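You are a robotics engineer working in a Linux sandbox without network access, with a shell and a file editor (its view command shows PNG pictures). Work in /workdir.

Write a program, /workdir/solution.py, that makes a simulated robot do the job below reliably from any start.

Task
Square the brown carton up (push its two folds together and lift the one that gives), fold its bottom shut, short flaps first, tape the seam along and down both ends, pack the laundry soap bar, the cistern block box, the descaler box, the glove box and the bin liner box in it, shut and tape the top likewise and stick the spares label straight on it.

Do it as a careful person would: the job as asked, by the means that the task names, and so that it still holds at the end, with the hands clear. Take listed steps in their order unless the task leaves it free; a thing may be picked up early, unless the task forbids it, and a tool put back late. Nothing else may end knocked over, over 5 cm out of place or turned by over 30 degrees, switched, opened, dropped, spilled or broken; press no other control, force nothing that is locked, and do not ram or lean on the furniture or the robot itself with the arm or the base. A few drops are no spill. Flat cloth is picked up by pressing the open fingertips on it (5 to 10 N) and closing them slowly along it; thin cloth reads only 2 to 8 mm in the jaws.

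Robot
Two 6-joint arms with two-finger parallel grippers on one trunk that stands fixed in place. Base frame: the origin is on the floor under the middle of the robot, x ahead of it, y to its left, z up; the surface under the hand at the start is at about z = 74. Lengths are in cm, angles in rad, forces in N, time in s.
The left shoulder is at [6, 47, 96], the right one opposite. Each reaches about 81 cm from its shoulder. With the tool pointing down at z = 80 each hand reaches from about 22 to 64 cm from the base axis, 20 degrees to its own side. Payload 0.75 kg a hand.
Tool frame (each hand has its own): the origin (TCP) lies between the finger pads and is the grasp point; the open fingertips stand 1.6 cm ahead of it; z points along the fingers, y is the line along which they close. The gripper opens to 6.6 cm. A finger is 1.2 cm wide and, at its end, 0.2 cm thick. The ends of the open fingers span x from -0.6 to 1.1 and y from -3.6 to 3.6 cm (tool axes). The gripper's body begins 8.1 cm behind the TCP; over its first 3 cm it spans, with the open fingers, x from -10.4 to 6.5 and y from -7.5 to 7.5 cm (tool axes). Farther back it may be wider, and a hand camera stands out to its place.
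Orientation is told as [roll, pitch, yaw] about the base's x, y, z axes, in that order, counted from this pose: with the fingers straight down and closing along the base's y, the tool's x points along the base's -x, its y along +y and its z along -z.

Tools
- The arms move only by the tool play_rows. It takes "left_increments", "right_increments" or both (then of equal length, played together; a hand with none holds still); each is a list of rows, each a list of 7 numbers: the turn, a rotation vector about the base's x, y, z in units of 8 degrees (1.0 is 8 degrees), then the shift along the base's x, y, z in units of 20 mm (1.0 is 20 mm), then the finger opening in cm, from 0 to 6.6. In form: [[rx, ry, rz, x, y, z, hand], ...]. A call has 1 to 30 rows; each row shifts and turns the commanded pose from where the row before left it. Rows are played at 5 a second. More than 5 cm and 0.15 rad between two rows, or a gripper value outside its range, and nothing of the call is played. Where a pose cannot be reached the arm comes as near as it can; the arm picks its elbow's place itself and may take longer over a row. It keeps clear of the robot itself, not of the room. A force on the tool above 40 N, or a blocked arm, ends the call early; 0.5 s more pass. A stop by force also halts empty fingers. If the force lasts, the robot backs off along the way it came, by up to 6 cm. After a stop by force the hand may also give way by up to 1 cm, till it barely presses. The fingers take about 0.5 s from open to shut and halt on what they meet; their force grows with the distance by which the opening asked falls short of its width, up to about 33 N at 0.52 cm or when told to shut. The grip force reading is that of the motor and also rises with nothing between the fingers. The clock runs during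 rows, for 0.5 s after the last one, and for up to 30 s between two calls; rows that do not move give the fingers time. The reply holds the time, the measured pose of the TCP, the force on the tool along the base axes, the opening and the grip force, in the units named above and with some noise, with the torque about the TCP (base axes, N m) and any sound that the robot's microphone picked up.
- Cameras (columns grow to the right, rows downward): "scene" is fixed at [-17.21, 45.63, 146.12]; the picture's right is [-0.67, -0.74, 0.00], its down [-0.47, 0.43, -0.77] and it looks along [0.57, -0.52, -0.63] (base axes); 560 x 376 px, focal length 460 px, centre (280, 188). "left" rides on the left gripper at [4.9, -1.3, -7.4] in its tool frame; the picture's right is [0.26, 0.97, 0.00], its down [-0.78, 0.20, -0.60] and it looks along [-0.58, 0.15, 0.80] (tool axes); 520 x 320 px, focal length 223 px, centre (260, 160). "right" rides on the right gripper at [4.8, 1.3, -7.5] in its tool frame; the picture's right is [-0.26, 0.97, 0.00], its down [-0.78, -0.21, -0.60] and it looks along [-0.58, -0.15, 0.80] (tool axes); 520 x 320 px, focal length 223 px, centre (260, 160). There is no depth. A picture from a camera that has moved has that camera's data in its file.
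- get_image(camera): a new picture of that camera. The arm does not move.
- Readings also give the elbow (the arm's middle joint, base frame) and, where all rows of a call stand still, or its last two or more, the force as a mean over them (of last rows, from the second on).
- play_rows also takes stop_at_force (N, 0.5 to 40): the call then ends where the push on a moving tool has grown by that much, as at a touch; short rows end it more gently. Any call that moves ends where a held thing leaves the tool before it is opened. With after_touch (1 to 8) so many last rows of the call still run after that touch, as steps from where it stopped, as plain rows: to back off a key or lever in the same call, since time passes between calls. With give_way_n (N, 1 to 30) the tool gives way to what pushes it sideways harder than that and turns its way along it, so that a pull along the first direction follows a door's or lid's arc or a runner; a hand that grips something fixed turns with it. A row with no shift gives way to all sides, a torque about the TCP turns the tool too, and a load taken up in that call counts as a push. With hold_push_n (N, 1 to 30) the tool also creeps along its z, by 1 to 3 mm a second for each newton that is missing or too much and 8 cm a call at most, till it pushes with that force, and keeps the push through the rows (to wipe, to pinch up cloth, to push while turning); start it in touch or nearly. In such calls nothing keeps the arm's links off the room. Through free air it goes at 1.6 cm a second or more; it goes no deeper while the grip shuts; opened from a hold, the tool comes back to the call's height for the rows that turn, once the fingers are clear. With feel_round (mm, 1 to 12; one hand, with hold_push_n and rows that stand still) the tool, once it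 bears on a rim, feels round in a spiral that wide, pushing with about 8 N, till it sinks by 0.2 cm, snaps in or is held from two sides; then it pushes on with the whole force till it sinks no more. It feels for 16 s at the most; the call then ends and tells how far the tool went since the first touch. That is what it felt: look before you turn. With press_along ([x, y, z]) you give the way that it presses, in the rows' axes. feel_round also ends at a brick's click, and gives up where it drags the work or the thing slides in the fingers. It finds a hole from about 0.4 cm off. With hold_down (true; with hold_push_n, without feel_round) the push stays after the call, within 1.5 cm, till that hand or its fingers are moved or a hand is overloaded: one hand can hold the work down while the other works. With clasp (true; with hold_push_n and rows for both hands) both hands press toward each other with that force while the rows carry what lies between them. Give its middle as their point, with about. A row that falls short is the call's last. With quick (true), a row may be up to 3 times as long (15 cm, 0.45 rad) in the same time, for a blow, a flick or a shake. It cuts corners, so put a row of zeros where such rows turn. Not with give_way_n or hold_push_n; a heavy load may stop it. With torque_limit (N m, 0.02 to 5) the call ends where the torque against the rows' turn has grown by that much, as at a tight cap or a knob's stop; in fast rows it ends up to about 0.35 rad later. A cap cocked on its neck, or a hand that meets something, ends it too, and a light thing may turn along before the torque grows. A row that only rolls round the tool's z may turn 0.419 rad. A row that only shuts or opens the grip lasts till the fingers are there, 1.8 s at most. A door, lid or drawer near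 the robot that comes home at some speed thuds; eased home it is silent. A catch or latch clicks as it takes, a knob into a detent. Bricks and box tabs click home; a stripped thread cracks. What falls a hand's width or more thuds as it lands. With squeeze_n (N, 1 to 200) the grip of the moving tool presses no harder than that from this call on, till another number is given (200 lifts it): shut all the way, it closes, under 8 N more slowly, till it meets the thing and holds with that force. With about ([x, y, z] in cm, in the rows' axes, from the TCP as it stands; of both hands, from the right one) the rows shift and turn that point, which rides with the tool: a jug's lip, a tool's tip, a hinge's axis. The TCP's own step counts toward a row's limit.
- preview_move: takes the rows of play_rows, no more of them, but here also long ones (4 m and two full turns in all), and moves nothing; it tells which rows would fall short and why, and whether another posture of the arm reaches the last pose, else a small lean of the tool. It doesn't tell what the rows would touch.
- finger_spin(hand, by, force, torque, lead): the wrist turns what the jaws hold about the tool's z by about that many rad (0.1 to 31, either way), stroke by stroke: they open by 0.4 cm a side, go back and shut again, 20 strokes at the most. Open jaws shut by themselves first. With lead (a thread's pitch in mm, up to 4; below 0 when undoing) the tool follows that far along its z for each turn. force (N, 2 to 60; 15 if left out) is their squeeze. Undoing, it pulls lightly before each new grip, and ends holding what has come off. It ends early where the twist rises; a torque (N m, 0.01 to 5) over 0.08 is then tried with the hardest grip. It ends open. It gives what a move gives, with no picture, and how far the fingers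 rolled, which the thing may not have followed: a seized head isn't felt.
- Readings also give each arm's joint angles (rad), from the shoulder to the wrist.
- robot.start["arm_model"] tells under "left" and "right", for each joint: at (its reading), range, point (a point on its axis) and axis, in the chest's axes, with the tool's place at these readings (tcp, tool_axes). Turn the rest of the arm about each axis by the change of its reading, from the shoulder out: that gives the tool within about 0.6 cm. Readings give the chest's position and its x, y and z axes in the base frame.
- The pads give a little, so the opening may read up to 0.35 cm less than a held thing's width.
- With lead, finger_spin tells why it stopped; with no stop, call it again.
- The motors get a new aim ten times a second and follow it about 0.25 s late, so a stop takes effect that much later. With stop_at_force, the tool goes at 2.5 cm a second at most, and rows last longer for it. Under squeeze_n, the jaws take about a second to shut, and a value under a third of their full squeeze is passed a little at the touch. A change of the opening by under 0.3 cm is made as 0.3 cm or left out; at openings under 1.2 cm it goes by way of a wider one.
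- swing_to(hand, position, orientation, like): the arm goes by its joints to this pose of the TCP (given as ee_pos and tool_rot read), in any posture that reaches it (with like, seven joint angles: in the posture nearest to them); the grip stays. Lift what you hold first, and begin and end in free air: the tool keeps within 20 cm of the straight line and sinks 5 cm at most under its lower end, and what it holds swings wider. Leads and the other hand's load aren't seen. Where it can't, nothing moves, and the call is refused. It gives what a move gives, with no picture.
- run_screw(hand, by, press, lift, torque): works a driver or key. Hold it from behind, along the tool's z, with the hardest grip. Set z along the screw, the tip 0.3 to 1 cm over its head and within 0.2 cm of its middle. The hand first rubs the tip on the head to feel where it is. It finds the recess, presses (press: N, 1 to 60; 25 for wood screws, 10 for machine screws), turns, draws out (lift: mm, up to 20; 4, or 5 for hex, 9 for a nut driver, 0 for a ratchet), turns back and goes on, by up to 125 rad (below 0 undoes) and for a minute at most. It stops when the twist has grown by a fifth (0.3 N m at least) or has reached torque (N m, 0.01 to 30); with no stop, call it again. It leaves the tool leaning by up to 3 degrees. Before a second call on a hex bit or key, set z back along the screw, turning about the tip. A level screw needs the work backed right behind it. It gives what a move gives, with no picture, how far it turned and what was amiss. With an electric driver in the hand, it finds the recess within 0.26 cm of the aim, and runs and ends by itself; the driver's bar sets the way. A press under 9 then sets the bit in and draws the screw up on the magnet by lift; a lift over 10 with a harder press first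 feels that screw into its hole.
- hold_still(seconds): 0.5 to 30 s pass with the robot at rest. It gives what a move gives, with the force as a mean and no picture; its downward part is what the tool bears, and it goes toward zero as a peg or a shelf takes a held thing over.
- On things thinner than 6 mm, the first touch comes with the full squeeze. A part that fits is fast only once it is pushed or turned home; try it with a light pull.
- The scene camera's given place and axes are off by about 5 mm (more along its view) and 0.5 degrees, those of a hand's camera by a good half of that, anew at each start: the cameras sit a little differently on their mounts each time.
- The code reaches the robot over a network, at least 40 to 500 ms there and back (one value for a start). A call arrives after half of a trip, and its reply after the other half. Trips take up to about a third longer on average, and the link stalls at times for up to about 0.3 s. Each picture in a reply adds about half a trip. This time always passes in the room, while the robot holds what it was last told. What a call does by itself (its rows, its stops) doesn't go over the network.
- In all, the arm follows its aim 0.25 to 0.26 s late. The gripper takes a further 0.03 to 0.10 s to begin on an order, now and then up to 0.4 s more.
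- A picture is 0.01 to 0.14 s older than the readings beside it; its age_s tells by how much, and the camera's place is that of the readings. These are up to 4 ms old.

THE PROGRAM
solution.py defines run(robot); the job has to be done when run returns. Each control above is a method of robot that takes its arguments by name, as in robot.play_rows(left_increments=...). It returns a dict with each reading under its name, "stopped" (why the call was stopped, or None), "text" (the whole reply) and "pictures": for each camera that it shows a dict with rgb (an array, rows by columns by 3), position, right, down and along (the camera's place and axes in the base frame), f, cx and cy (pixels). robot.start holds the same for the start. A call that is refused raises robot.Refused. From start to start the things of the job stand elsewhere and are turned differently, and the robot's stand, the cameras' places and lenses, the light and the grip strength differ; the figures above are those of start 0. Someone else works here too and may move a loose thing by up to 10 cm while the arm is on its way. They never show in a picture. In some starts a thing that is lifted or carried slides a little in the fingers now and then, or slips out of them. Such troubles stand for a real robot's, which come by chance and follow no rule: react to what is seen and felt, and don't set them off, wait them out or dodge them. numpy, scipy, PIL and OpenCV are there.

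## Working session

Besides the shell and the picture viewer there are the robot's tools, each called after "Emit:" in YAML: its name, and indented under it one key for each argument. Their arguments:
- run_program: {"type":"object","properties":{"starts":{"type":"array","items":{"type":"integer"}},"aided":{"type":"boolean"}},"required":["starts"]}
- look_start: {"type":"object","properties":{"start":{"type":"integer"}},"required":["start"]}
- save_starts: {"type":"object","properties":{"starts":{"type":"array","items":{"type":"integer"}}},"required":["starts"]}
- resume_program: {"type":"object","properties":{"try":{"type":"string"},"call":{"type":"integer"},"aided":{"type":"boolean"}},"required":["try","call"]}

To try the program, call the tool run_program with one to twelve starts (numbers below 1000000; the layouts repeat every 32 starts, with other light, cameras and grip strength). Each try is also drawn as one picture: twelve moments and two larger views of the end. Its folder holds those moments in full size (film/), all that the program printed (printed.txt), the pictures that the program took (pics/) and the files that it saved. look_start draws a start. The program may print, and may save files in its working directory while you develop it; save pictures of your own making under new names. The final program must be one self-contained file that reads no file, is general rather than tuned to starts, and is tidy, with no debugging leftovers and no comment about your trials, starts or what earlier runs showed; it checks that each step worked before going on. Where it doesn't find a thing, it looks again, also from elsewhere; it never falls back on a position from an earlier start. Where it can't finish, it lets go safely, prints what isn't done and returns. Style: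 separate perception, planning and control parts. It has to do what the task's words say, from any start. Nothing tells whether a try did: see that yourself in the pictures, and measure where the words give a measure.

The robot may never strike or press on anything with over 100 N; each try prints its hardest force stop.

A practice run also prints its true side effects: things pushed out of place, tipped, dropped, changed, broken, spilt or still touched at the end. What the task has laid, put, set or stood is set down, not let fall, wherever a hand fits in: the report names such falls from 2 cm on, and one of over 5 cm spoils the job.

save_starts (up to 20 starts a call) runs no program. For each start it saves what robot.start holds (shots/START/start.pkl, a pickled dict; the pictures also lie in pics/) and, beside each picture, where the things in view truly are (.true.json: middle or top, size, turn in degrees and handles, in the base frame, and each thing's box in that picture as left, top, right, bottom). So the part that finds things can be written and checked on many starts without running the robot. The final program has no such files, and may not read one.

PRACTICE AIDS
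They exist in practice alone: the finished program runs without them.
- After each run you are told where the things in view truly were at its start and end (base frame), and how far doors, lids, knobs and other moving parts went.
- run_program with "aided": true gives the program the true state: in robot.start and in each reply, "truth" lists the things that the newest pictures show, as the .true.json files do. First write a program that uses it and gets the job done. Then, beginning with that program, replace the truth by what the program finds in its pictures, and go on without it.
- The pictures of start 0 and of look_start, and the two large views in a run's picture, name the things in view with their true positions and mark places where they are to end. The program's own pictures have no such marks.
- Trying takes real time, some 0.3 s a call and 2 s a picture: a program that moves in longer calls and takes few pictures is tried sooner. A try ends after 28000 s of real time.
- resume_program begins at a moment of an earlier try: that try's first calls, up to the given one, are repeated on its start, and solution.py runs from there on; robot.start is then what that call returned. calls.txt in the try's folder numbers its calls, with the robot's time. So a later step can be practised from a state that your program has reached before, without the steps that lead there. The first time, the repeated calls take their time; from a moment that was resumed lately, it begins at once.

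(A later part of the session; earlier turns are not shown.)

```bash
cd /workdir && cat src/d_plan.py
```

```text
# ======================================================================
# Planning: the hands' paths at the carton
# ======================================================================

def chained(stages):
    """Stages of keys, each beginning with the last key of the one before."""
    before = [[]] + [keys[-1:] for keys in stages.values()]
    return {stage: last + keys for last, (stage, keys) in zip(before, stages.items())}


def sliding_paths(flat, goal):
    """By hand, just over the flat carton: one stroke of fingertips toward the goal. One hand shifts it, two turn it."""
    turn = np.clip(wrap(goal.yaw - flat.yaw), -45, 45) * (np.linalg.norm(goal.p - flat.p) < 3)
    hands, apart = (HANDS, 11) if abs(turn) > 5 else (("right",), 0)

    def pose_at(hand, part):
        tips = upright(*flat.p + part * (goal.p - flat.p), (part - 0.5) * turn).out(apart * SIDE[hand] + 2 * Z)
        outward = unit((tips - shoulder(hand)) * (1, 1, 0))
        R = tool_axes(0.15 * outward - Z, -outward)
        return Pose(tips - TIP * R[:, 2], R, OPEN)
    paths = sweep_both(pose_at, [(0,), (1,)], 0.7, 0.05)
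    return {hand: paths[hand] for hand in hands}


def dragged(path, height):
    """A path at another height, which first stands still for the pressure to grow."""
    return [pose._replace(p=vec(*pose.p[:2], height)) for pose in path[:1] * 4 + path]


Folds = namedtuple("Folds", "x y z yaw opening slant left right skew grip left_depth right_depth squeeze gap",
                   defaults=(0, -70, -70, 0, OPEN, 0.25, 0.1, 0, 0))


def incline(angle, sign=1):
    return vec(sign * cosd(angle), 0, sind(angle))


def folded_tube(*key):
    """The carton seen as a four-sided tube: its frame, and half of a long and of a short wall in it.

    x, y is the tube's middle, z the height of its lowest edge and yaw the way from the left
    fold to the right one. Its walls stand at `opening` to each other, the lower long one at `slant`.
    """
    k = Folds(*key)
    long, short = 12.1 * incline(k.slant), 8.6 * incline(k.slant + k.opening)
    return upright(k.x, k.y, k.z + 0.4 + short[2] - long[2], k.yaw), long, short


def tube_points(*key):
    tube, long, short = folded_tube(*key)
    return tube.out(span((-1, -1, -1.06), (1, 1, 1)).surface(0.4) @ (long, short, FLAT_SIZE[1] / 2 * Y))


def fold_pose(hand, *key):
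    """A hand with its lower fingertip at one of the tube's two folds.

    `left` and `right` tell how steeply the hands point, the depths how far past the folds their fingertips reach.
    """
    k, inward, (tube, long, short) = Folds(*key), SIDE[hand][1], folded_tube(*key)
    slope, depth, skew = (k.left, k.left_depth, k.skew) if hand == "left" else (k.right, k.right_depth, 0)
    z, across = incline(slope, inward), inward * unit(long + short)
    tips = -inward * (long + short) - k.gap * across + depth * z + k.grip / 2 * incline(slope + 90, inward)
    R = tool_axes(z, -Y) @ rot(Y, -skew)
    return tube.pose(Pose(tips - TIP * R[:, 2], R, k.grip, k.squeeze * across))


def squaring_keys(flat, bed, skew):
    """By stages, from above the flat carton to the squared tube, lying on a long wall at `bed`."""
    def lying(opening, shift=0.0, **more):
        middle = flat.out((8.6 * (cosd(opening) - 1) + shift) * X)
        return Folds(*middle, flat.yaw, opening, skew=skew)._replace(**more)
    apart = lying(2, gap=1.2)
    ajar = lying(40, 2, left=-48, right=-72, squeeze=4, left_depth=0.3)
    caught = lying(52, 6, slant=-8, left=-36, right=-55, grip=3, squeeze=3.5, left_depth=0.1)
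    raised = caught._replace(z=caught.z + 1, opening=58, slant=-14, left=-33, right=-48, grip=2)
    lifted = Folds(*bed.p + Z, bed.yaw, 70, -25, -15, -35, grip=2, left_depth=0.1, squeeze=3.5)
    square = lifted._replace(opening=95, slant=-36, left=0, right=-30, grip=1.5, squeeze=3)
    bent = square._replace(opening=138, slant=-46, left=5, squeeze=2)
    tipped = square._replace(z=bed.p[2], opening=98, slant=-12, left=-30, right=-50, grip=0)
    down = tipped._replace(opening=82, slant=0, left=-48, right=-60, squeeze=0)
    return chained({
        "reach": [apart._replace(z=apart.z + 9), apart._replace(z=apart.z + 1.5)],
        "lower": [apart._replace(left_depth=-0.2, right_depth=0.4)],
        "ready": [apart],
        "meet": [lying(2), lying(2, squeeze=3)],
        "prise": [lying(3, squeeze=11), lying(12, left=-67, right=-72, squeeze=10), lying(22, left=-59, right=-74, squeeze=6.5)],
        "bend": [ajar, caught, raised, lifted, square, bent],
        "lay": [square._replace(opening=108, z=bed.p[2], grip=0), tipped, down],
        "leave": [down._replace(gap=3, z=down.z + 2.5), down._replace(gap=5, z=down.z + 14)]})


def carry_pose(x, y, z, yaw, roll, pitch, lean, along):
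    """The right hand pinching a long flap of the tube whose middle is at x, y, z; at roll 90 it lies, that flap on top."""
    R = rot(Y, -lean) @ DOWN
    tips = vec(along, -HALF_WIDTH, WALL / 2 + FLAP - 3.4)
    return Frame((x, y, z), rot(Z, yaw) @ rot(Y, pitch) @ rot(X, -roll)).pose(Pose(tips - TIP * R[:, 2], R, 0))


def lying_tube(bed):
    return Carton(bed.p + (HALF_WIDTH + 0.2) * Z, rot(Z, bed.yaw + 180) @ rot(X, -90), FLAP + 0.2)


def upturned(place):
    return Carton(place.p + (WALL / 2 + FLAP + 0.1) * Z, place.R, FLAP + 0.1)


def on_end(place):
    return Carton(place.p + (HALF_LENGTH + 0.2) * Z, place.R @ rot(Y, -90), 0.3)


def on_bottom(place):
    return Carton(place.p + (WALL / 2 + 0.15) * Z, place.R, 0.15)


def footing(carton, point=(0, 0, 0)):
    """The place on the table under a point of the carton, turned as its long walls are."""
    along = carton.R[:, 0] - carton.R[2, 0] * carton.R[:, 2]
    return upright(*carton.out(point)[:2], TABLE, heading(along))


def standing_up(bed, goal, lean):
    """From the tube lying on its bed to the tube on end at the goal."""
    yaw, over = bed.yaw % 180, bed.p + 23 * Z
    keys = [(*bed.p + 9 * Z, yaw, 90), (*bed.p + 14 * Z, yaw, 85), (*over, yaw - 10, 45), (*over, yaw - 45, 5),
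            (*goal.p + 23 * Z, goal.yaw, 0), (*goal.p + (WALL / 2 + FLAP + 0.2) * Z, goal.yaw, 0)]
    return sweep(carry_pose, [(*key, 0, lean, 0) for key in keys])


def short_flap_paths(carton, end, most):
    """By stages: pinch the near (-1) or far (1) flap, bend it in by `most`, and let it spring back.

    The fingers open only when the flap is nearly level: a flap that is merely pushed shoves the light carton along.
    """
    outward, first = end * np.cross(carton.across, Z), 25 * (end > 0)

    def along(angle):
        return Z * cosd(angle) - outward * sind(angle)

    def pose_at(radius, angle, lean, grip):
        z = carton.across * sind(14) - along(lean) * cosd(14)
        outer_tip = end * HALF_LENGTH * X + radius * along(angle) + 2 * carton.across
        return carton.rim.pose(Pose(outer_tip - TIP * z - along(lean - 90) * grip / 2, tool_axes(z, -carton.across), grip))
    over = sweep(pose_at, [(6, 0, first, 0), (6, first, first, 0), (6, 58, 55, 0), (6, 74, 53, 0), (6, 94, 47, 1.3),
                           (5.8, 100, 28, 3), (5.5, 105, 5, OPEN), (5.5, most, 3, OPEN)], 0.6)
    back = sweep(pose_at, [(5.5, angle, 3, OPEN) for angle in (most, 90, 55)])
    return {"reach": descent(over[0]._replace(grip=4 + first / 10), 7), "over": over,
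            "back": back + descent(back[-1], 7)[::-1]}


def wedge_pose(height, grip=OPEN, along=0.0, across=5.3, tilt=4):
    """Carton frame: the right hand's open fingers in the gap between the short flaps."""
    z = -Y * sind(tilt) - Z * cosd(tilt)
    return Pose(vec(along, -across, height) - TIP * z, tool_axes(z, Y), grip)


def long_flap_pose(hand, along, radius, angle, slope, sole, grip, down=0.0, push=0.0):
    """Carton frame: a hand from its side, on that side's long flap by the point `sole` cm behind its lower fingertip."""
    side = SIDE[hand]
    z = -side * cosd(slope) - Z * sind(slope)
    up = Z * cosd(slope) - side * sind(slope)
    touch = X * along + side * (HALF_WIDTH - radius * sind(angle)) + Z * (0.2 + radius * cosd(angle) + 0.2 * sind(angle))
    return Pose(touch + (sole - TIP) * z + (grip / 2 + 0.2 + 0.47 * sole) * up, tool_axes(z, X), grip,
                -down * Z - push * side)


def long_flap_keys(hand):
    """By stages. The flap is drawn over by its edge under some pressure, which keeps the light carton from sliding.

    A finger that slid on the flap would drag the carton, so it changes its hold only above the sprung-back flap.
    """
    def by_edge(angle, down=0):
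        return 8.3, angle, 26, 2.5, OPEN, down

    def by_tip(angle, down=0, radius=5.5):
        return radius, angle, 40, 0, OPEN, down
    clear = (9.5, 32, 40, 0, OPEN)
    stages = {
        "draw": [(12, 0, 10, 2.5, 2), (8.3, 0, 10, 2.5, 2), (8.3, 0, 10, 2.5, 2, 10), (8.3, 10, 10, 2.5, 2, 10, 2),
                 (8.3, 25, 12, 2.5, 2, 6, 1), (8.3, 42, 15, 2.5, 2, 4), (8.3, 58, 20, 2.5, 2, 3)],
        "crease": [(8.3, 58, 20, 2.5, 2, 3), (8.3, 70, 26, 2.5, 2, 2), by_edge(82, 2), by_edge(90, 6)],
        "hold": [by_edge(90, 6), by_edge(38), clear, by_tip(35), by_tip(90), by_tip(90, 6)],
        "both": [by_tip(90, 6), by_tip(35), clear, by_edge(38), by_edge(90), by_edge(90, 7)],
        "aside": [by_edge(90, 7), by_edge(65), (4, 40, 30, 0, 0), (3.5, 90, 30, 0, 0), (3.5, 90, 30, 0, 0, 9)]}
    along = -7.5 if hand == "left" else 6.0
    return {stage: [(along, *key, 0, 0)[:8] for key in keys] for stage, keys in stages.items()}


def long_flap_path(tube, hand, *stages):
    keys = [key for stage in stages for key in long_flap_keys(hand)[stage]]
    return [tube.pose(pose) for pose in sweep(partial(long_flap_pose, hand), keys)]


def clasp_pose(hand, x, y, z, yaw, roll, gap, squeeze):
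    """Both open fingertips on the long wall of the hand's side. Their pads grip it only end on."""
    side = SIDE[hand]
    R = tool_axes(-side, rot(Y, roll) @ -Z)
    return upright(x, y, z, yaw).pose(Pose(side * (HALF_WIDTH + 0.2 + gap + TIP), R, OPEN, -squeeze * side))


def tipping_keys(tube, rest):
    """By stages, from the carton on its top flaps to the carton on its far end wall at `rest`."""
    start, end = tube.out((-4.5, 0, -3.5)), rest.out((WALL / 2 - 3.5, 0, HALF_LENGTH + 4.7))
    return chained({
        "reach": [(*start + 8 * Z, tube.yaw, 0, 2.5, 0), (*start, tube.yaw, 0, 1.2, 0)],
        "lift": [(*start, tube.yaw, 0, 0, 0), (*start, tube.yaw, 0, 0, 9), (*start + 9 * Z, tube.yaw, 0, 0, 9)],
        "turn": [(*end + 9 * Z, rest.yaw, 90, 0, 9)],
        "lower": [(*end, rest.yaw, 90, 0, 9), (*end, rest.yaw, 90, 0, 0), (*end, rest.yaw, 90, 4, 0)]})


def righting(rest, goal):
    """From the carton on its end wall to the carton on its bottom at the goal."""
    middle = on_end(rest).p
    keys = [(*middle, rest.yaw, -90), (*middle + 5 * Z, rest.yaw, -85), (*(middle + goal.p) / 2 + 11 * Z, rest.yaw, -45),
            (*goal.p + 13 * Z + 2 * X, goal.yaw, -10), (*goal.p + 10 * Z, goal.yaw, 0),
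            (*goal.p + (WALL / 2 + 0.7) * Z, goal.yaw, 0)]
    return sweep(carry_pose, [(*key[:4], 0, key[4], -8, 3) for key in keys])


def dragging(carton, goal):
    """The standing carton slid along the table to the goal."""
    ends = [(*place.p[:2], carton.p[2] + rise, place.yaw) for place, rise in ((carton, 0.35), (goal, 0.45))]
    return sweep(carry_pose, [(*end, 0, 0, 0, 4) for end in ends], 0.5)


# ======================================================================
# Planning: the things to be packed
# ======================================================================

# Each thing's place on the carton's floor, how far ahead of its middle it is gripped, and how the hand
# tilts toward the robot and leans to the left so that the gripper's body fits between the flaps.
Slot = namedtuple("Slot", "x y ahead tilt lean")
SLOTS = dict(zip(ITEMS, (Slot(6.0, -4.8, -1.0, 28, 25), Slot(-5.8, -5.5, 1.5, 0, 25), Slot(6.8, 0.5, -1.2, 33, 0),
                         Slot(-5.6, 5.3, 1.3, 0, -25), Slot(-4.6, 0.0, 0.6, 0, 0))))
BITE = 1.9


def item_reach(item, ahead, tilt, turn):
    """Down to where the fingers stand on either side of a thing that lies flat."""
    R = item.R @ rot(Z, turn)
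    tool = R @ rot(Y, -tilt) @ DOWN
    return advance(Pose(item.p + R @ vec(ahead, 0, item.size[2] / 2 - BITE) - TIP * tool[:, 2], tool, OPEN))


def packing_pose(x, tilt, y, height, lean, grip):
    """Carton frame, on the table: the fingertips at a place in the open carton."""
    R = rot(X, -lean) @ rot(Y, -tilt) @ DOWN
    return Pose(vec(x, y, height) - TIP * R[:, 2], R, grip)


def packing_paths(floor, name):
    """By stages: in over the flap on the hand's side, down until the thing's lower edge is on the floor, and out."""
    slot, ((_, width, height), hand, _) = SLOTS[name], ITEMS[name]
    side, free = SIDE[hand][1], width + 0.9
    low = 0.8 + (height - BITE) * cosd(slot.lean) + width / 2 * abs(sind(slot.lean))
    way = [(side * y, z, side * 25) for y, z in ((-1, 25), (-2, 18.5), (-4.3, 15.5), (-4.3, 11))] + [(slot.y, 7.5, slot.lean)]
    stages = {"in": [(*key, 0) for key in way], "down": [(*way[-1], 0), (slot.y, low, slot.lean, 0)],
              "out": [(*key, free) for key in [(slot.y, low, slot.lean)] + way[::-1]]}
    return {stage: [floor.pose(pose) for pose in sweep(partial(packing_pose, slot.x + slot.ahead, slot.tilt), keys)]
            for stage, keys in stages.items()}


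# ======================================================================
# Planning: the tape gun
# ======================================================================

ROLLER, NOSE, GUN_WEIGHT = vec(16.2, -3.3, 0), vec(17.2, -3.3, -2.9), 3.5
GUN_BODY = np.vstack([block.surface() for block in World.BULK[GUN]])
GUN_GRASP = Pose(vec(-1.7, 0, -0.5), tool_axes(rot(Y, -15) @ -Z, X), 0.0)
GUN_IN_TOOL = Frame(*GUN_GRASP[:2]).inverse


def holding(gun, held, push=np.zeros(3)):
    """The tool's pose that puts the gun, which lies at `held` in the tool's frame, at `gun`."""
    R = gun.R @ held.R.T
    return Pose(gun.p - R @ held.p, R, 0.0, push)


def gun_raising(gun, held):
    """From lying to steep, with the nose on the table: a level gun would swivel in the jaws."""
    def at(pitch, back):
        R = gun.R @ rot(Y, pitch)
        return holding(Frame(gun.out(NOSE - back * X) - R @ NOSE, R), held)
    return sweep(at, [(0, 0), (52, 9.5 + np.clip(gun.p[0] - 36, 0, 16))], 0.8, 0.05)


def gun_turned(gun, angle):
    R = rot(Z, angle) @ gun.R
    return Frame(gun.out(HUB) - R @ HUB, R)


def gun_turn(gun):
    """By how much the lying gun has to be turned about its roll for the wrist to take it in the right posture."""
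    def fits(angle):
        path = gun_raising(gun_turned(gun, angle), GUN_IN_TOOL)[::3]
        return any(q[5] > 0 for q in entries("right", path)) and ease("right", path) > 0.04
    return next(filter(fits, sorted(range(-180, 180, 2), key=abs)), 0)


def gun_turning(gun, angle):
    grasp = Pose(vec(-3, 0, 0.5), DOWN, 0.0)
    return sweep(lambda a: gun_turned(gun, a).pose(grasp), [(0,), (angle,)], 0.5, 0.05)


def gun_swing():
    """Joint angles by which the hanging gun goes round the outside to the taping posture."""
    poses = [tool_axes(rot(Z, a) @ X, -Z) for a in (-100, 60)]
    return [next(q for q in postures("right", Pose(vec(34, -42, 113) + HAND_LENGTH * R[:, 2], R, 0)) if q[3] < 0)
            for R in poses]


Roll = namedtuple("Roll", "along height lean push_along push_up aside twist swivel", defaults=(0,) * 5)


def roller_pose(held, *key):
    """Carton frame: the gun with its roller at a place by the seam, its handle leaning toward the robot."""
    k = Roll(*key)
    R = rot(Z, k.twist) @ rot(Y, 90 - k.lean) @ rot(X, 90)
    return holding(Frame(vec(k.along, k.aside, k.height) - R @ ROLLER, R), slid(held, k.swivel), vec(k.push_along, 0, k.push_up))


def taping_keys(rim, held, lean, aside):
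    """By stages: up the far end wall, along the seam toward the robot, and down the near end wall at `lean`.

    The roller clears each corner unloaded, because it would climb back over the edge under the push.
    The gun is twisted a little against the carton where the arm would else be stretched or its wrist straight.
    Rolling flat on the top, it is swivelled back to how it was gripped.
    """
    end, top, swivel = 13.5, 1.6, np.degrees(to_rotvec(GUN_IN_TOOL.R @ held.R.T)[1])
    stages = {
        "reach": [(16, 4.5, 10), (15.5, -2, 3), (14.8, -4, 3)],
        "far end": [(end, -4, 0), (end, -4, 0, -6, 0), (end, -2.5, 0, -6, 1), (end, 0, 0, -6, 1), (end, 0.3, 0, 0, 1)],
        "far half": [(end, 2.3, 0, 0, 3), (12, 2.8, 0, -1, 2), (11.7, top, 0, 0, -8), (7, top, -8, -1, -8), (1, top, -8, -1, -8)],
        "near half": [(-3, top, 8, -1, -9), (-10.4, top, 11, -1, -9)],
        "corner": [(-10.8, top, 25, 0, -2), (-11.5, top, lean, 0, -1), (-14.3, 1.2, lean), (-14.3, -0.8, lean)],
        "near end": [(-end, -0.8, lean, 0, -1), (-end, -0.8, lean, 5, -1), (-end, -3.7, lean, 5, -1), (-end, -3.7, lean)],
        "cut": [(-16.5, -3.5, lean), (-18, 9, lean)]}

    def fitted(key, stage):
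        twist = np.interp(key.along, (-11.5, -10.8, 1, 12), (0, max(0, 3 - rim.yaw), 0, min(0, -3 - rim.yaw)))
        return key._replace(aside=aside.get(stage, 0), twist=twist, swivel=swivel * (key.along < 5))
    return chained({stage: [fitted(Roll(*key), stage) for key in keys] for stage, keys in stages.items()})


def taping_return(keys, stage):
    """From the end of a stage back over the carton to the beginning."""
    last = keys[stage][-1]
    passed = [key for key in (*keys["corner"][2:0:-1], keys["near half"][1], keys["reach"][0]) if key.along > last.along]
    return [key._replace(height=max(3.5, key.height), twist=1.5 * key.twist, push_along=0, push_up=0, swivel=last.swivel)
            for key in (last, *passed)]


def taping_path(rim, held, keys):
    return [rim.pose(pose) for pose in sweep(partial(roller_pose, held), keys, 0.4, 0.05)]


# ======================================================================
# Planning: the label
# ======================================================================

LABEL_BITE = 1.3


def label_pose(ahead, height, slope, grip, down):
    """Label frame, x away from the robot: the fingers over and under the label's near end."""
    z = X * cosd(slope) - Z * sind(slope)
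    return Pose(vec(LABEL_BITE - LABEL_LENGTH / 2 + ahead, 0, height) - TIP * z, tool_axes(z, -Y), grip, -down * Z)


LABEL_IN_TOOL = Frame(*label_pose(0, 9, 25, 0, 0)[:2]).inverse.frame(Frame((-0.3, 0, 7), rot(Y, 48)))


def label_paths(label):
    """By stages: take the label that lies at a frame, or lay it there."""
    stages = {"reach": [(-4, 5, 18, 2.5), (-4, 1.5, 18, 2.5), (0, 0, 18, 2.5)],
              "peel": [(0, 0, 18, 0), (-1, 1, 18, 0), (-2, 3, 18, 0), (-3, 6, 18, 0), (-3, 12, 18, 0)],
              "lay": [(0, 9, 25, 0), (0, 0.7, 25, 0)],
              "leave": [(0, 1, 25, 1.5), (-4, 1.3, 25, 1.5), (-4.5, 1.3, 32, 0)],
              "hold": [(-4.5, 0.3, 32, 0), (-4.5, 0.3, 32, 0, 9)]}
    return {stage: [label.pose(pose) for pose in sweep(label_pose, [(*key, 0)[:5] for key in keys], 0.7)]
            for stage, keys in stages.items()}


def rubbing_pose(x, y, height, down):
    """Label frame: the right hand's shut fingertips on the label, leaning so that they glide on it."""
    R = rot(X, 28) @ rot(Z, -90) @ DOWN
    return Pose(vec(x, y, height + 0.3) - TIP * R[:, 2], R, 0, -down * Z)


def rubbing_paths(label):
    """By stages: tack the label's far half while its near end is still held, then rub all of it down."""
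    def rubbed(*spots):
        return [(x, y, 0, 5) for x, y in spots]
    stages = chained({
        "tack": [(4, -6, 8, 0), (4, 0, 3, 0), (4, 0, 0, 0), *rubbed((4, 0), (2, 0))],
        "rub": [*rubbed((-5.2, 0), (-5.2, 2.7), (5.2, 2.7), (5.2, -2.7), (-5.2, -2.7)), (-5.2, -2.7, 0, 0), (-4, -5, 6, 0)]})
    return {stage: [label.pose(pose) for pose in sweep(rubbing_pose, keys, 0.6)] for stage, keys in stages.items()}


# ======================================================================
# Planning: places to look from
# ======================================================================

def camera_mount(hand):
    """A hand camera's frame in its tool's frame."""
    s = SIDE[hand][1]
    return Frame((4.83, -1.33 * s, -7.45), tool_axes(vec(-0.58, 0.15 * s, 0.8), vec(0.26 * s, 0.97, 0)))


def gaze(hand, eye, target, spin=0.0):
    """The tool's pose from which its camera, at `eye`, has the target clear of the fingers."""
    along, mount = unit(vec(*target) - eye), camera_mount(hand)
    ahead = unit((eye - shoulder(hand)) * (1, 1, 0)) + Z
    R = tool_axes(along, rot(along, spin) @ -ahead) @ tool_axes(mount.R @ vec(0, -0.3, 1), X).T
    return Pose(eye - R @ mount.p, R, OPEN)


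def overhead_poses(hand, target):
    """Poses that look down on a place from either side, the steepest first."""
    inward = unit((shoulder(hand) - target) * (1, 1, 0))
    return [gaze(hand, target + height * Z + back * rot(Z, aside) @ inward, target)
            for height, back in ((22, 10), (32, 11), (22, 16), (22, 22), (32, 22)) for aside in (45, -45)]


def watch_poses(hand, target):
    """Two poses that see the whole carton from the hand's side and are out of the other hand's way."""
    return [gaze(hand, vec(x, target[1], 110) + 32 * SIDE[hand], target) for x in (46, 26)]


def survey_poses(hand):
    """Looks over the hand's half of the table, in postures that differ in every joint."""
    mirror = vec(1, SIDE[hand][1], 1)
    return [gaze(hand, mirror * eye, mirror * target, mirror[1] * spin) for eye, target, spin in (
        ((42, 56, 108), (36, 52, 74), -20), ((34, 46, 106), (42, 38, 74), 0), ((48, 42, 104), (42, 30, 74), 70),
        ((32, 28, 108), (42, 28, 74), -60), ((43, 22, 104), (44, 24, 74), 0), ((38, 22, 104), (32, 18, 74), 30),
        ((30, 12, 106), (42, 14, 74), 40), ((34, 20, 100), (60, -10 * mirror[1], 84), -40),
        ((42, 8, 100), (64, -15 * mirror[1], 84), 50), ((44, 32, 100), (42, -5, 78), 0),
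        ((28, 36, 98), (55, 15, 78), 80))]
```

```bash
cd /workdir && cat src/d_site.py src/e_control.py
```

```text
# ======================================================================
# Planning: what goes where on the table
# ======================================================================

FEASIBLE = 3.0


def prints(world, name, start, goal):
    """The points that a thing passes as it slides from one place to another."""
    ends = [(*start.p, start.yaw), (*goal.p, start.yaw + wrap(goal.yaw - start.yaw))]
    return [block.surface() for key in np.linspace(*ends, 12) for block in world.bulk(name, upright(*key))]


def standing_way(bed, goal):
    return max((standing_up(bed, goal, lean) for lean in (0, 15, 30)), key=lambda path: min(0.3, ease("right", path[::3])))


def squaring_room(flat, bed, skew, goal):
    """The hands' paths from the flat carton to the one that stands at the goal, and the points that it passes."""
    keys, up = sum(squaring_keys(flat, bed, skew).values(), []), standing_way(bed, goal)[::2]
    points = np.vstack([tube_points(*key) for key in keys if not key.gap])
    return ([(hand, sweep(partial(fold_pose, hand), keys, 2, 0.15)) for hand in HANDS] + [("right", up)],
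            [points[points[:, 2] > TABLE + 2.5]] + carried(lying_tube(bed).bulk, up))


def squaring_options(flat):
    """Where the opened carton may be laid to be stood up from there, and how the left hand may be skewed to open it."""
    return [(upright(x, flat.p[1] + aside, TABLE, yaw), skew)
            for yaw, aside, x, skew in product((-90, -80), (-2, -5, 1), (38, 41, 35), (0, 12, -12))]


def plan_squaring(world, goal):
    flat = world.things[FLAT]
    return easiest(world, squaring_options(flat), lambda option: Way(*squaring_room(flat, *option, goal), [FLAT]))


def plan_sliding(world, goal):
    """A place near the flat carton where it can be opened as it is turned, or else where it can be turned square."""
    flat = world.things[FLAT]

    def shifting(place):
        paths, load = squaring_room(place, *squaring_options(place)[0], goal)
        return Way(paths, load + prints(world, FLAT, flat, place), [FLAT])

    def turning(place):
        unturned = Frame(place.p, flat.R)
        return Way(sliding_paths(unturned, place).items(),
                   prints(world, FLAT, flat, unturned) + prints(world, FLAT, unturned, place), [FLAT])
    spots = sorted(product((35, 37, 39, 41), range(-22, -3, 2), [TABLE]), key=lambda spot: np.linalg.norm(spot - flat.p))
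    plan = easiest(world, [Frame(spot, flat.R) for spot in spots], shifting)
    return plan if plan[2] < FEASIBLE - 1 else easiest(world, [upright(*spot, -90) for spot in spots], turning)


def carton_place(world, x, yaw):
    """A place for the carton in the reach of both hands, to the right of the label feeder."""
    points = np.vstack([block.surface() for name in (FEEDER, LABEL) for block in world.bulk(name)])
    return upright(x, points[points[:, 0] < x + 14, 1].min(initial=5.0) - 11.5, TABLE, yaw)


def work_way(*places):
    """The room that the carton takes at its places, and the hands when they tip it over."""
    first = places[0]
    keys = sum(tipping_keys(upturned(first).rim, upright(41, first.p[1], TABLE, first.yaw)).values(), [])
    return Way([(hand, sweep(partial(clasp_pose, hand), keys, 2, 0.15)) for hand in HANDS],
               [place.block(span((-14.5, -11, 0), (14.5, 11, 2))).surface(2) for place in places])


def gun_way(gun):
    turned = gun_turned(gun, gun_turn(gun))
    up = gun_raising(turned, GUN_IN_TOOL)[::3]
    return Way([("right", up)], [turned.out(GUN_BODY)] + [Frame(*pose[:2]).out(GUN_IN_TOOL.out(GUN_BODY)) for pose in up], [GUN])


def plan_grip(world, name, item, grips):
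    return easiest(world, grips, lambda grip: Way([(ITEMS[name].hand, item_reach(item, *grip))], ignore=[name, FLAT]))


def packing_grips(name):
    return [(SLOTS[name].ahead, SLOTS[name].tilt, turn) for turn in (0, 180)]


ANY_GRIP = [(ahead, tilt, turn) for tilt in (0, 15, -15, 30) for ahead in (0, 2, -2) for turn in (0, 180)]


def plan_parking(world, name, grip, reserved):
    """The nearest free spot where a small box is off the reserved ways and can be gripped for packing."""
    item, hand = world.things[name], ITEMS[name].hand
    taken = np.vstack([way.points for way in reserved] + [block.surface(1) for block in world.obstacles([name])])
    taken = KDTree(taken[taken[:, 2] < TABLE + 6, :2])
    places = grid(upright(0, 0, item.p[2], 0), np.arange(24, 62, 2), np.arange(4, 76, 2) * SIDE[hand][1]).reshape(-1, 3)
    places = places[np.argsort(np.linalg.norm(places - item.p, axis=1))]
    for room in (3.5, 1.5):
        for place, turn in product(places[taken.query(places[:, :2])[0] > room + 2], (0, 30, -30, 60, -60, 90)):
            spot = Block(place, rot(Z, heading(place - shoulder(hand)) + turn - grip[2]), item.size)
            if (taken.query(spot.surface()[:, :2])[0].min() > room and world.on_table(spot.surface(20), 0.5)
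                    and plan_grip(world, name, spot, [grip])[2] < 0.05
                    and plan_grip(world, name, spot, packing_grips(name))[2] < 0.05):
                return spot
    raise Failure(f"there is no room for the {name}")


# ======================================================================
# Control
# ======================================================================

class Arm:
    """One arm: where it is meant to be, where it is read to be, and what it was told.

    The joints trail their aim by their friction and sag under their weight, so the
    aim is put ahead of the wanted pose by as much.
    """

    def __init__(self, hand, reading, calibration):
        self.hand, self.calibration = hand, calibration
        self.bear()
        self.slack, self.push = np.zeros(6), np.zeros(3)
        self.read(reading)
        self.grip = self.opening if reading[hand + "_grip_force"] < 3 else 0.0
        self.restart()
        self.aim = self.aim_for(self.q)

    def bear(self, load=None, weight=0.0, contact=np.zeros(3)):
        """Note what the hand holds: its points and the one that it pushes with, in the tool's frame, and its weight."""
        self.load, self.weight, self.contact = load, weight, contact

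    def read(self, reading):
        self.opening, self.force = reading[self.hand + "_opening"], vec(*reading[self.hand + "_contact_force"])
        R = Rotation.from_euler("xyz", reading[self.hand + "_tool_rot"]).as_matrix() @ DOWN
        self.read_pose = Frame(reading[self.hand + "_ee_pos"], R)
        self.q_read = np.delete(reading[self.hand + "_joint angles"], 2)
        self.at = self.calibration.on_arm(self.hand, self.q_read, self.read_pose)

    @property
    def want(self):
        return Pose(*forward(self.hand, self.q)[:2], self.grip, self.push)

    @property
    def give(self):
        """How far something holds the tool off its wanted place."""
        return self.at.p - self.want.p

    @property
    def lowest_tip(self):
        return min(self.at.out([(0, side * self.opening / 2, TIP) for side in (1, -1)]), key=lambda p: p[2])

    def aim_for(self, q):
        p, R, points, axes = forward(self.hand, q)
        sag = GRAVITY_SAG * np.cross(axes, p - points)[:, 2]
        torque = np.cross(axes, p + R @ self.contact - points) @ self.push
        if self.weight:
            torque += np.cross(axes, p + R @ self.load.mean(0) - points)[:, 2] * self.weight
        ahead = FRICTION_LAG * self.slack + sag + torque / STIFFNESS
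        p, R = forward(self.hand, q + ahead - self.calibration.offset[self.hand])[:2]
        return Frame(p - self.calibration.foot[self.hand], R)

    def row_to(self, q, grip, push=np.zeros(3)):
        self.push = push
        self.slack = np.clip(self.slack + (q - self.q) / np.radians(0.1), -1, 1)
        aim = self.aim_for(q)
        turn, shift = to_rotvec(aim.R @ self.aim.R.T), aim.p - self.aim.p
        part = 1 / max(1, np.linalg.norm(turn) / 0.148, np.linalg.norm(shift) / 4.9)
        self.aim = Frame(self.aim.p + part * shift, from_rotvec(part * turn) @ self.aim.R)
        self.q, self.grip = q, float(np.clip(grip, 0, OPEN))
        return [*(np.degrees(part * turn) / 8).tolist(), *(part * shift / 2).tolist(), self.grip]

    def learn_offset(self):
        """In free air, what is left of the error is an error in the recorded aim."""
        twist = to_rotvec(self.at.R @ self.want.R.T)
        gain = 1.0 if np.linalg.norm(self.give) > 0.4 else 0.6
        self.aim = Frame(self.aim.p + gain * self.give, from_rotvec(gain * twist) @ self.aim.R)

    def learn_height(self):
        self.aim = Frame(self.aim.p + 0.8 * self.give * Z, self.aim.R)

    def restart(self):
        """Take the place where the arm has stopped as the wanted one."""
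        q = self.q_read + self.calibration.offset[self.hand]
        self.q, self.aim = (track(self.hand, [self.at], q) or [q])[0], self.read_pose


class Body:
    """Both arms, moved along paths of poses."""

    def __init__(self, robot, world):
        self.robot, self.world, self.calibration = robot, world, Calibration()
        self.arm = {hand: Arm(hand, robot.start, self.calibration) for hand in HANDS}
        self.reply, self.heard = robot.start, ""

    def adopt(self, calibration):
        self.calibration = calibration
        for arm in self.arm.values():
            arm.calibration, aim = calibration, arm.aim
            arm.read(self.reply)
            arm.restart()
            arm.aim = aim

    def picture(self, camera):
        picture = self.robot.get_image(camera=camera)["pictures"][camera]
        return self.calibration.correct(View(camera, picture, self.arm[camera].q_read if camera in HANDS else None))

    def take(self, reply):
        self.reply = reply
        self.heard += str(reply.get("heard") or "")
        for arm in self.arm.values():
            arm.read(reply)

    def play(self, runs, free=False, **options):
        """Play runs of (joint angles, grip) by hand; True if all of it was played."""
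        length = max(len(run) for run in runs.values())
        calls = int(np.ceil(length / 30))
        for part in np.array_split(np.arange(length), calls):
            rows = {hand + "_increments": [self.arm[hand].row_to(*run[min(k, len(run) - 1)]) for k in part]
                    for hand, run in runs.items()}
            self.take(self.robot.play_rows(**rows, **options))
            if self.reply["stopped"] or "out of reach" in self.reply["text"]:
                for hand in HANDS if self.reply["stopped"] else runs:
                    self.arm[hand].restart()
                return False
        for hand in runs:
            if free:
                self.arm[hand].learn_offset()
            elif "hold_push_n" in options:
                self.arm[hand].restart()
        return True

    def follow(self, paths, **options):
        """Follow a path of poses with each named hand, at the same time."""
        runs, lead_in = {}, {hand: line(self.arm[hand].want, path[0]) for hand, path in paths.items()}
        longest = max(map(len, lead_in.values()))
        for hand, path in paths.items():
            path = lead_in[hand] + lead_in[hand][-1:] * (longest - len(lead_in[hand])) + path[1:]
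            joints = track(hand, path, self.arm[hand].q)
            if joints is None:
                raise Failure(f"the {hand} arm cannot follow its path")
            runs[hand] = [(q, pose.grip, pose.push) for q, pose in zip(joints, path)]
        played = self.play(runs, **options)
        if not played and "stop_at_force" not in options:
            raise Setback(f"a move ended early ({self.reply['stopped'] or 'out of reach'})")
        return played

    def move(self, hand, pose, step=1.5, **options):
        return self.follow({hand: line(self.arm[hand].want, pose, step)}, **options)

    def nudge(self, hand, by, step=1.5, **options):
        return self.move(hand, shifted(self.arm[hand].want, by), step, **options)

    def grip(self, hand, opening, **options):
        self.play({hand: [(self.arm[hand].q, opening, self.arm[hand].push)] * (8 if options else 3)}, **options)
        return self.arm[hand].opening

    def feel(self, hand, lowest):
        """Lower the fingertips bit by bit until they touch; gives their height."""
        arm, free = self.arm[hand], self.arm[hand].force[2]
        while arm.force[2] < free + 7 and arm.lowest_tip[2] - arm.give[2] > lowest:
            self.nudge(hand, -0.2 * Z)
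        return arm.lowest_tip[2]

    def feel_table(self, hand):
        """A fingertip that rests on the table tells the arm's own height best."""
        error = TABLE - self.feel(hand, TABLE - 1.2)
        if abs(error) > 0.6:
            raise Setback(f"the {hand} hand does not feel the table")
        self.calibration.foot[hand] += error * Z
        self.arm[hand].read(self.reply)

    def wait(self, seconds):
        self.take(self.robot.hold_still(seconds=seconds))

    def room(self, hand, grip, ignore):
        other = self.arm[OTHER[hand]]
        balls = body_balls(other.hand, other.q, other.grip, other.load)
        return Room(hand, self.world.obstacles(ignore), balls, grip, self.arm[hand].load)

    def swing(self, hand, q):
        arm = self.arm[hand]
        aim = arm.aim_for(q)
        try:
            self.take(self.robot.swing_to(hand=hand, position=aim.p.tolist(), like=np.insert(q, 2, 0).tolist(),
                                          orientation=Rotation.from_matrix(aim.R @ DOWN).as_euler("xyz").tolist()))
        except self.robot.Refused:
            return False
        if self.reply["stopped"]:
            arm.restart()
            raise Setback(f"a swing ended early ({self.reply['stopped']})")
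        arm.q, arm.aim = q, aim
        return True

    def drive(self, hand, stops, grip):
        """Go through joint-space stops. Rows cannot tell how a straight wrist is to bend, so a swing takes it past."""
        run = [q for a, b in zip([self.arm[hand].q, *stops], stops) for q in joint_steps(hand, a, b)]
        while run:
            bent = [abs(q[4]) > 0.22 for q in run] + [False, True]
            first = bent.index(False)
            past = bent.index(True, first)
            if past >= len(run):
                return self.play({hand: [(q, grip) for q in run]})
            if first and not self.play({hand: [(q, grip) for q in run[:first]]}):
                return False
            run = run[past:] if self.swing(hand, run[past]) else run[first:]
            if abs(run[0][4]) <= 0.22:
                return self.play({hand: [(q, grip) for q in run]})
        return True

    def travel(self, hand, path, ignore=()):
        """Go through free air to the beginning of a path, in a posture fit for all of it."""
        arm, grip = self.arm[hand], path[0].grip
        room = self.room(hand, grip, ignore)
        for _ in range(3):
            goals = sorted(entries(hand, path), key=lambda q: np.abs(q - arm.q).sum() + 3 * (q[4] * arm.q[4] < 0))
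            route = next(filter(None, (room.route(arm.q, goal) for goal in goals if room.clearance(goal) > 0)), None)
            if route is None:
                raise Failure(f"the {hand} arm finds no way to where it has to go")
            if self.drive(hand, route[1:], grip) and np.linalg.norm(arm.give) < 3:
                arm.learn_offset()
                if np.abs(arm.q_read - arm.q).max() < 0.5:
                    return
            if self.reply["stopped"]:
                break
            arm.restart()
        raise Setback(f"the {hand} arm is held up on its way")

    def rest(self, hand):
        self.travel(hand, [Pose(vec(30, 0, 104) + 46 * SIDE[hand], DOWN, OPEN)])

    def can_reach(self, hand, pose):
        return any(self.room(hand, pose.grip, ()).clearance(q) > 2 for q in postures(hand, pose))


class Eyes:
    """Takes the cameras to where they see a thing, and keeps the world up to date."""

    FINDERS = {FLAT: find_flat, GUN: find_gun, LABEL: find_label, **{name: partial(find_item, name) for name in ITEMS}}

    def __init__(self, body, world):
        self.body, self.world, self.white = body, world, {}

    def view(self, camera):
        view = self.body.picture(camera)
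        return view.balance(self.white[camera]) if self.white else view

    def tour(self, hand, poses, most=None):
        """Views from those of the poses that the hand can reach."""
        views = []
        for pose in poses:
            if len(views) != most and self.body.can_reach(hand, pose):
                self.body.travel(hand, [pose])
                views.append(self.view(hand))
        return views

    def look_around(self, shift):
        views = []
        for hand in HANDS:
            self.body.rest(OTHER[hand])
            views += self.tour(hand, [shifted(pose, shift) for pose in survey_poses(hand)])
        self.body.rest("right")
        return views + [self.view("scene")]

    def survey(self):
        """Calibrate the arms and cameras on pictures from all around, and find everything in them."""
        views, missing = [], ["table"]
        for shift in (0 * X, 4 * X + 2 * Z, 5 * Z - 3 * X):
            views += self.look_around(shift)
            try:
                calibration, spots = calibrate(views)
            except Setback:
                continue
            self.body.adopt(calibration)
            views = [calibration.correct(view) for view in views]
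            self.white = {name: table_colour([view for view in views if view.name == name]) for name in (*HANDS, "scene")}
            views = [view.balance(self.white[view.name]) for view in views]
            found = {LEAFLET: find_leaflet(spots), **{name: find(views) for name, find in self.FINDERS.items()}}
            missing = [name for name in found if found[name] is None]
            if not missing:
                self.world.things, self.world.outline = {FEEDER: found[LABEL], **found}, find_table(views)
                return
        raise Failure(f"the {missing[0]} is not to be seen")

    def glance(self, name, hand):
        """Where a thing is, if the hand's camera sees it from here about where it was."""
        return find_near(SHAPES[name], self.world.things[name], [self.view(hand)])

    def looks(self, hand, place):
        """Ever wider looks for something that was last seen at a place."""
        yield self.tour(hand, overhead_poses(hand, place), 2) + [self.view("scene")]
        yield self.look_around(0 * X)

    def find(self, name, hand):
        for views in self.looks(hand, self.world.things[name].p):
            if found := self.FINDERS[name](views):
                self.world.things[name] = found
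                return found
        raise Failure(f"the {name} is not to be seen")

    def find_flat(self):
        """Which way round the flat carton lies is hard to tell from a few views, so it is taken to be as before."""
        before = self.world.things[FLAT]
        self.body.rest("left")
        found = self.find(FLAT, "right")
        self.world.things[FLAT] = upright(*found.p, before.yaw + wrap(found.yaw - before.yaw, 180))
        return self.world.things[FLAT]

    def watch(self, guess=None, hands=HANDS):
        """Find the erected carton near where it is expected."""
        guess = self.world.things[CARTON] = guess or self.world.things[CARTON]
        views = []
        for shift in (0 * X, 6 * X - 4 * Z):
            for hand in hands[::-1]:
                views += self.tour(hand, [shifted(pose, shift) for pose in watch_poses(hand, guess.rim.p)])
            views.append(self.view("scene"))
            if found := find_carton(guess, views):
                self.world.things[CARTON] = found
                return found
        raise Failure("the carton does not stand as it should")
```

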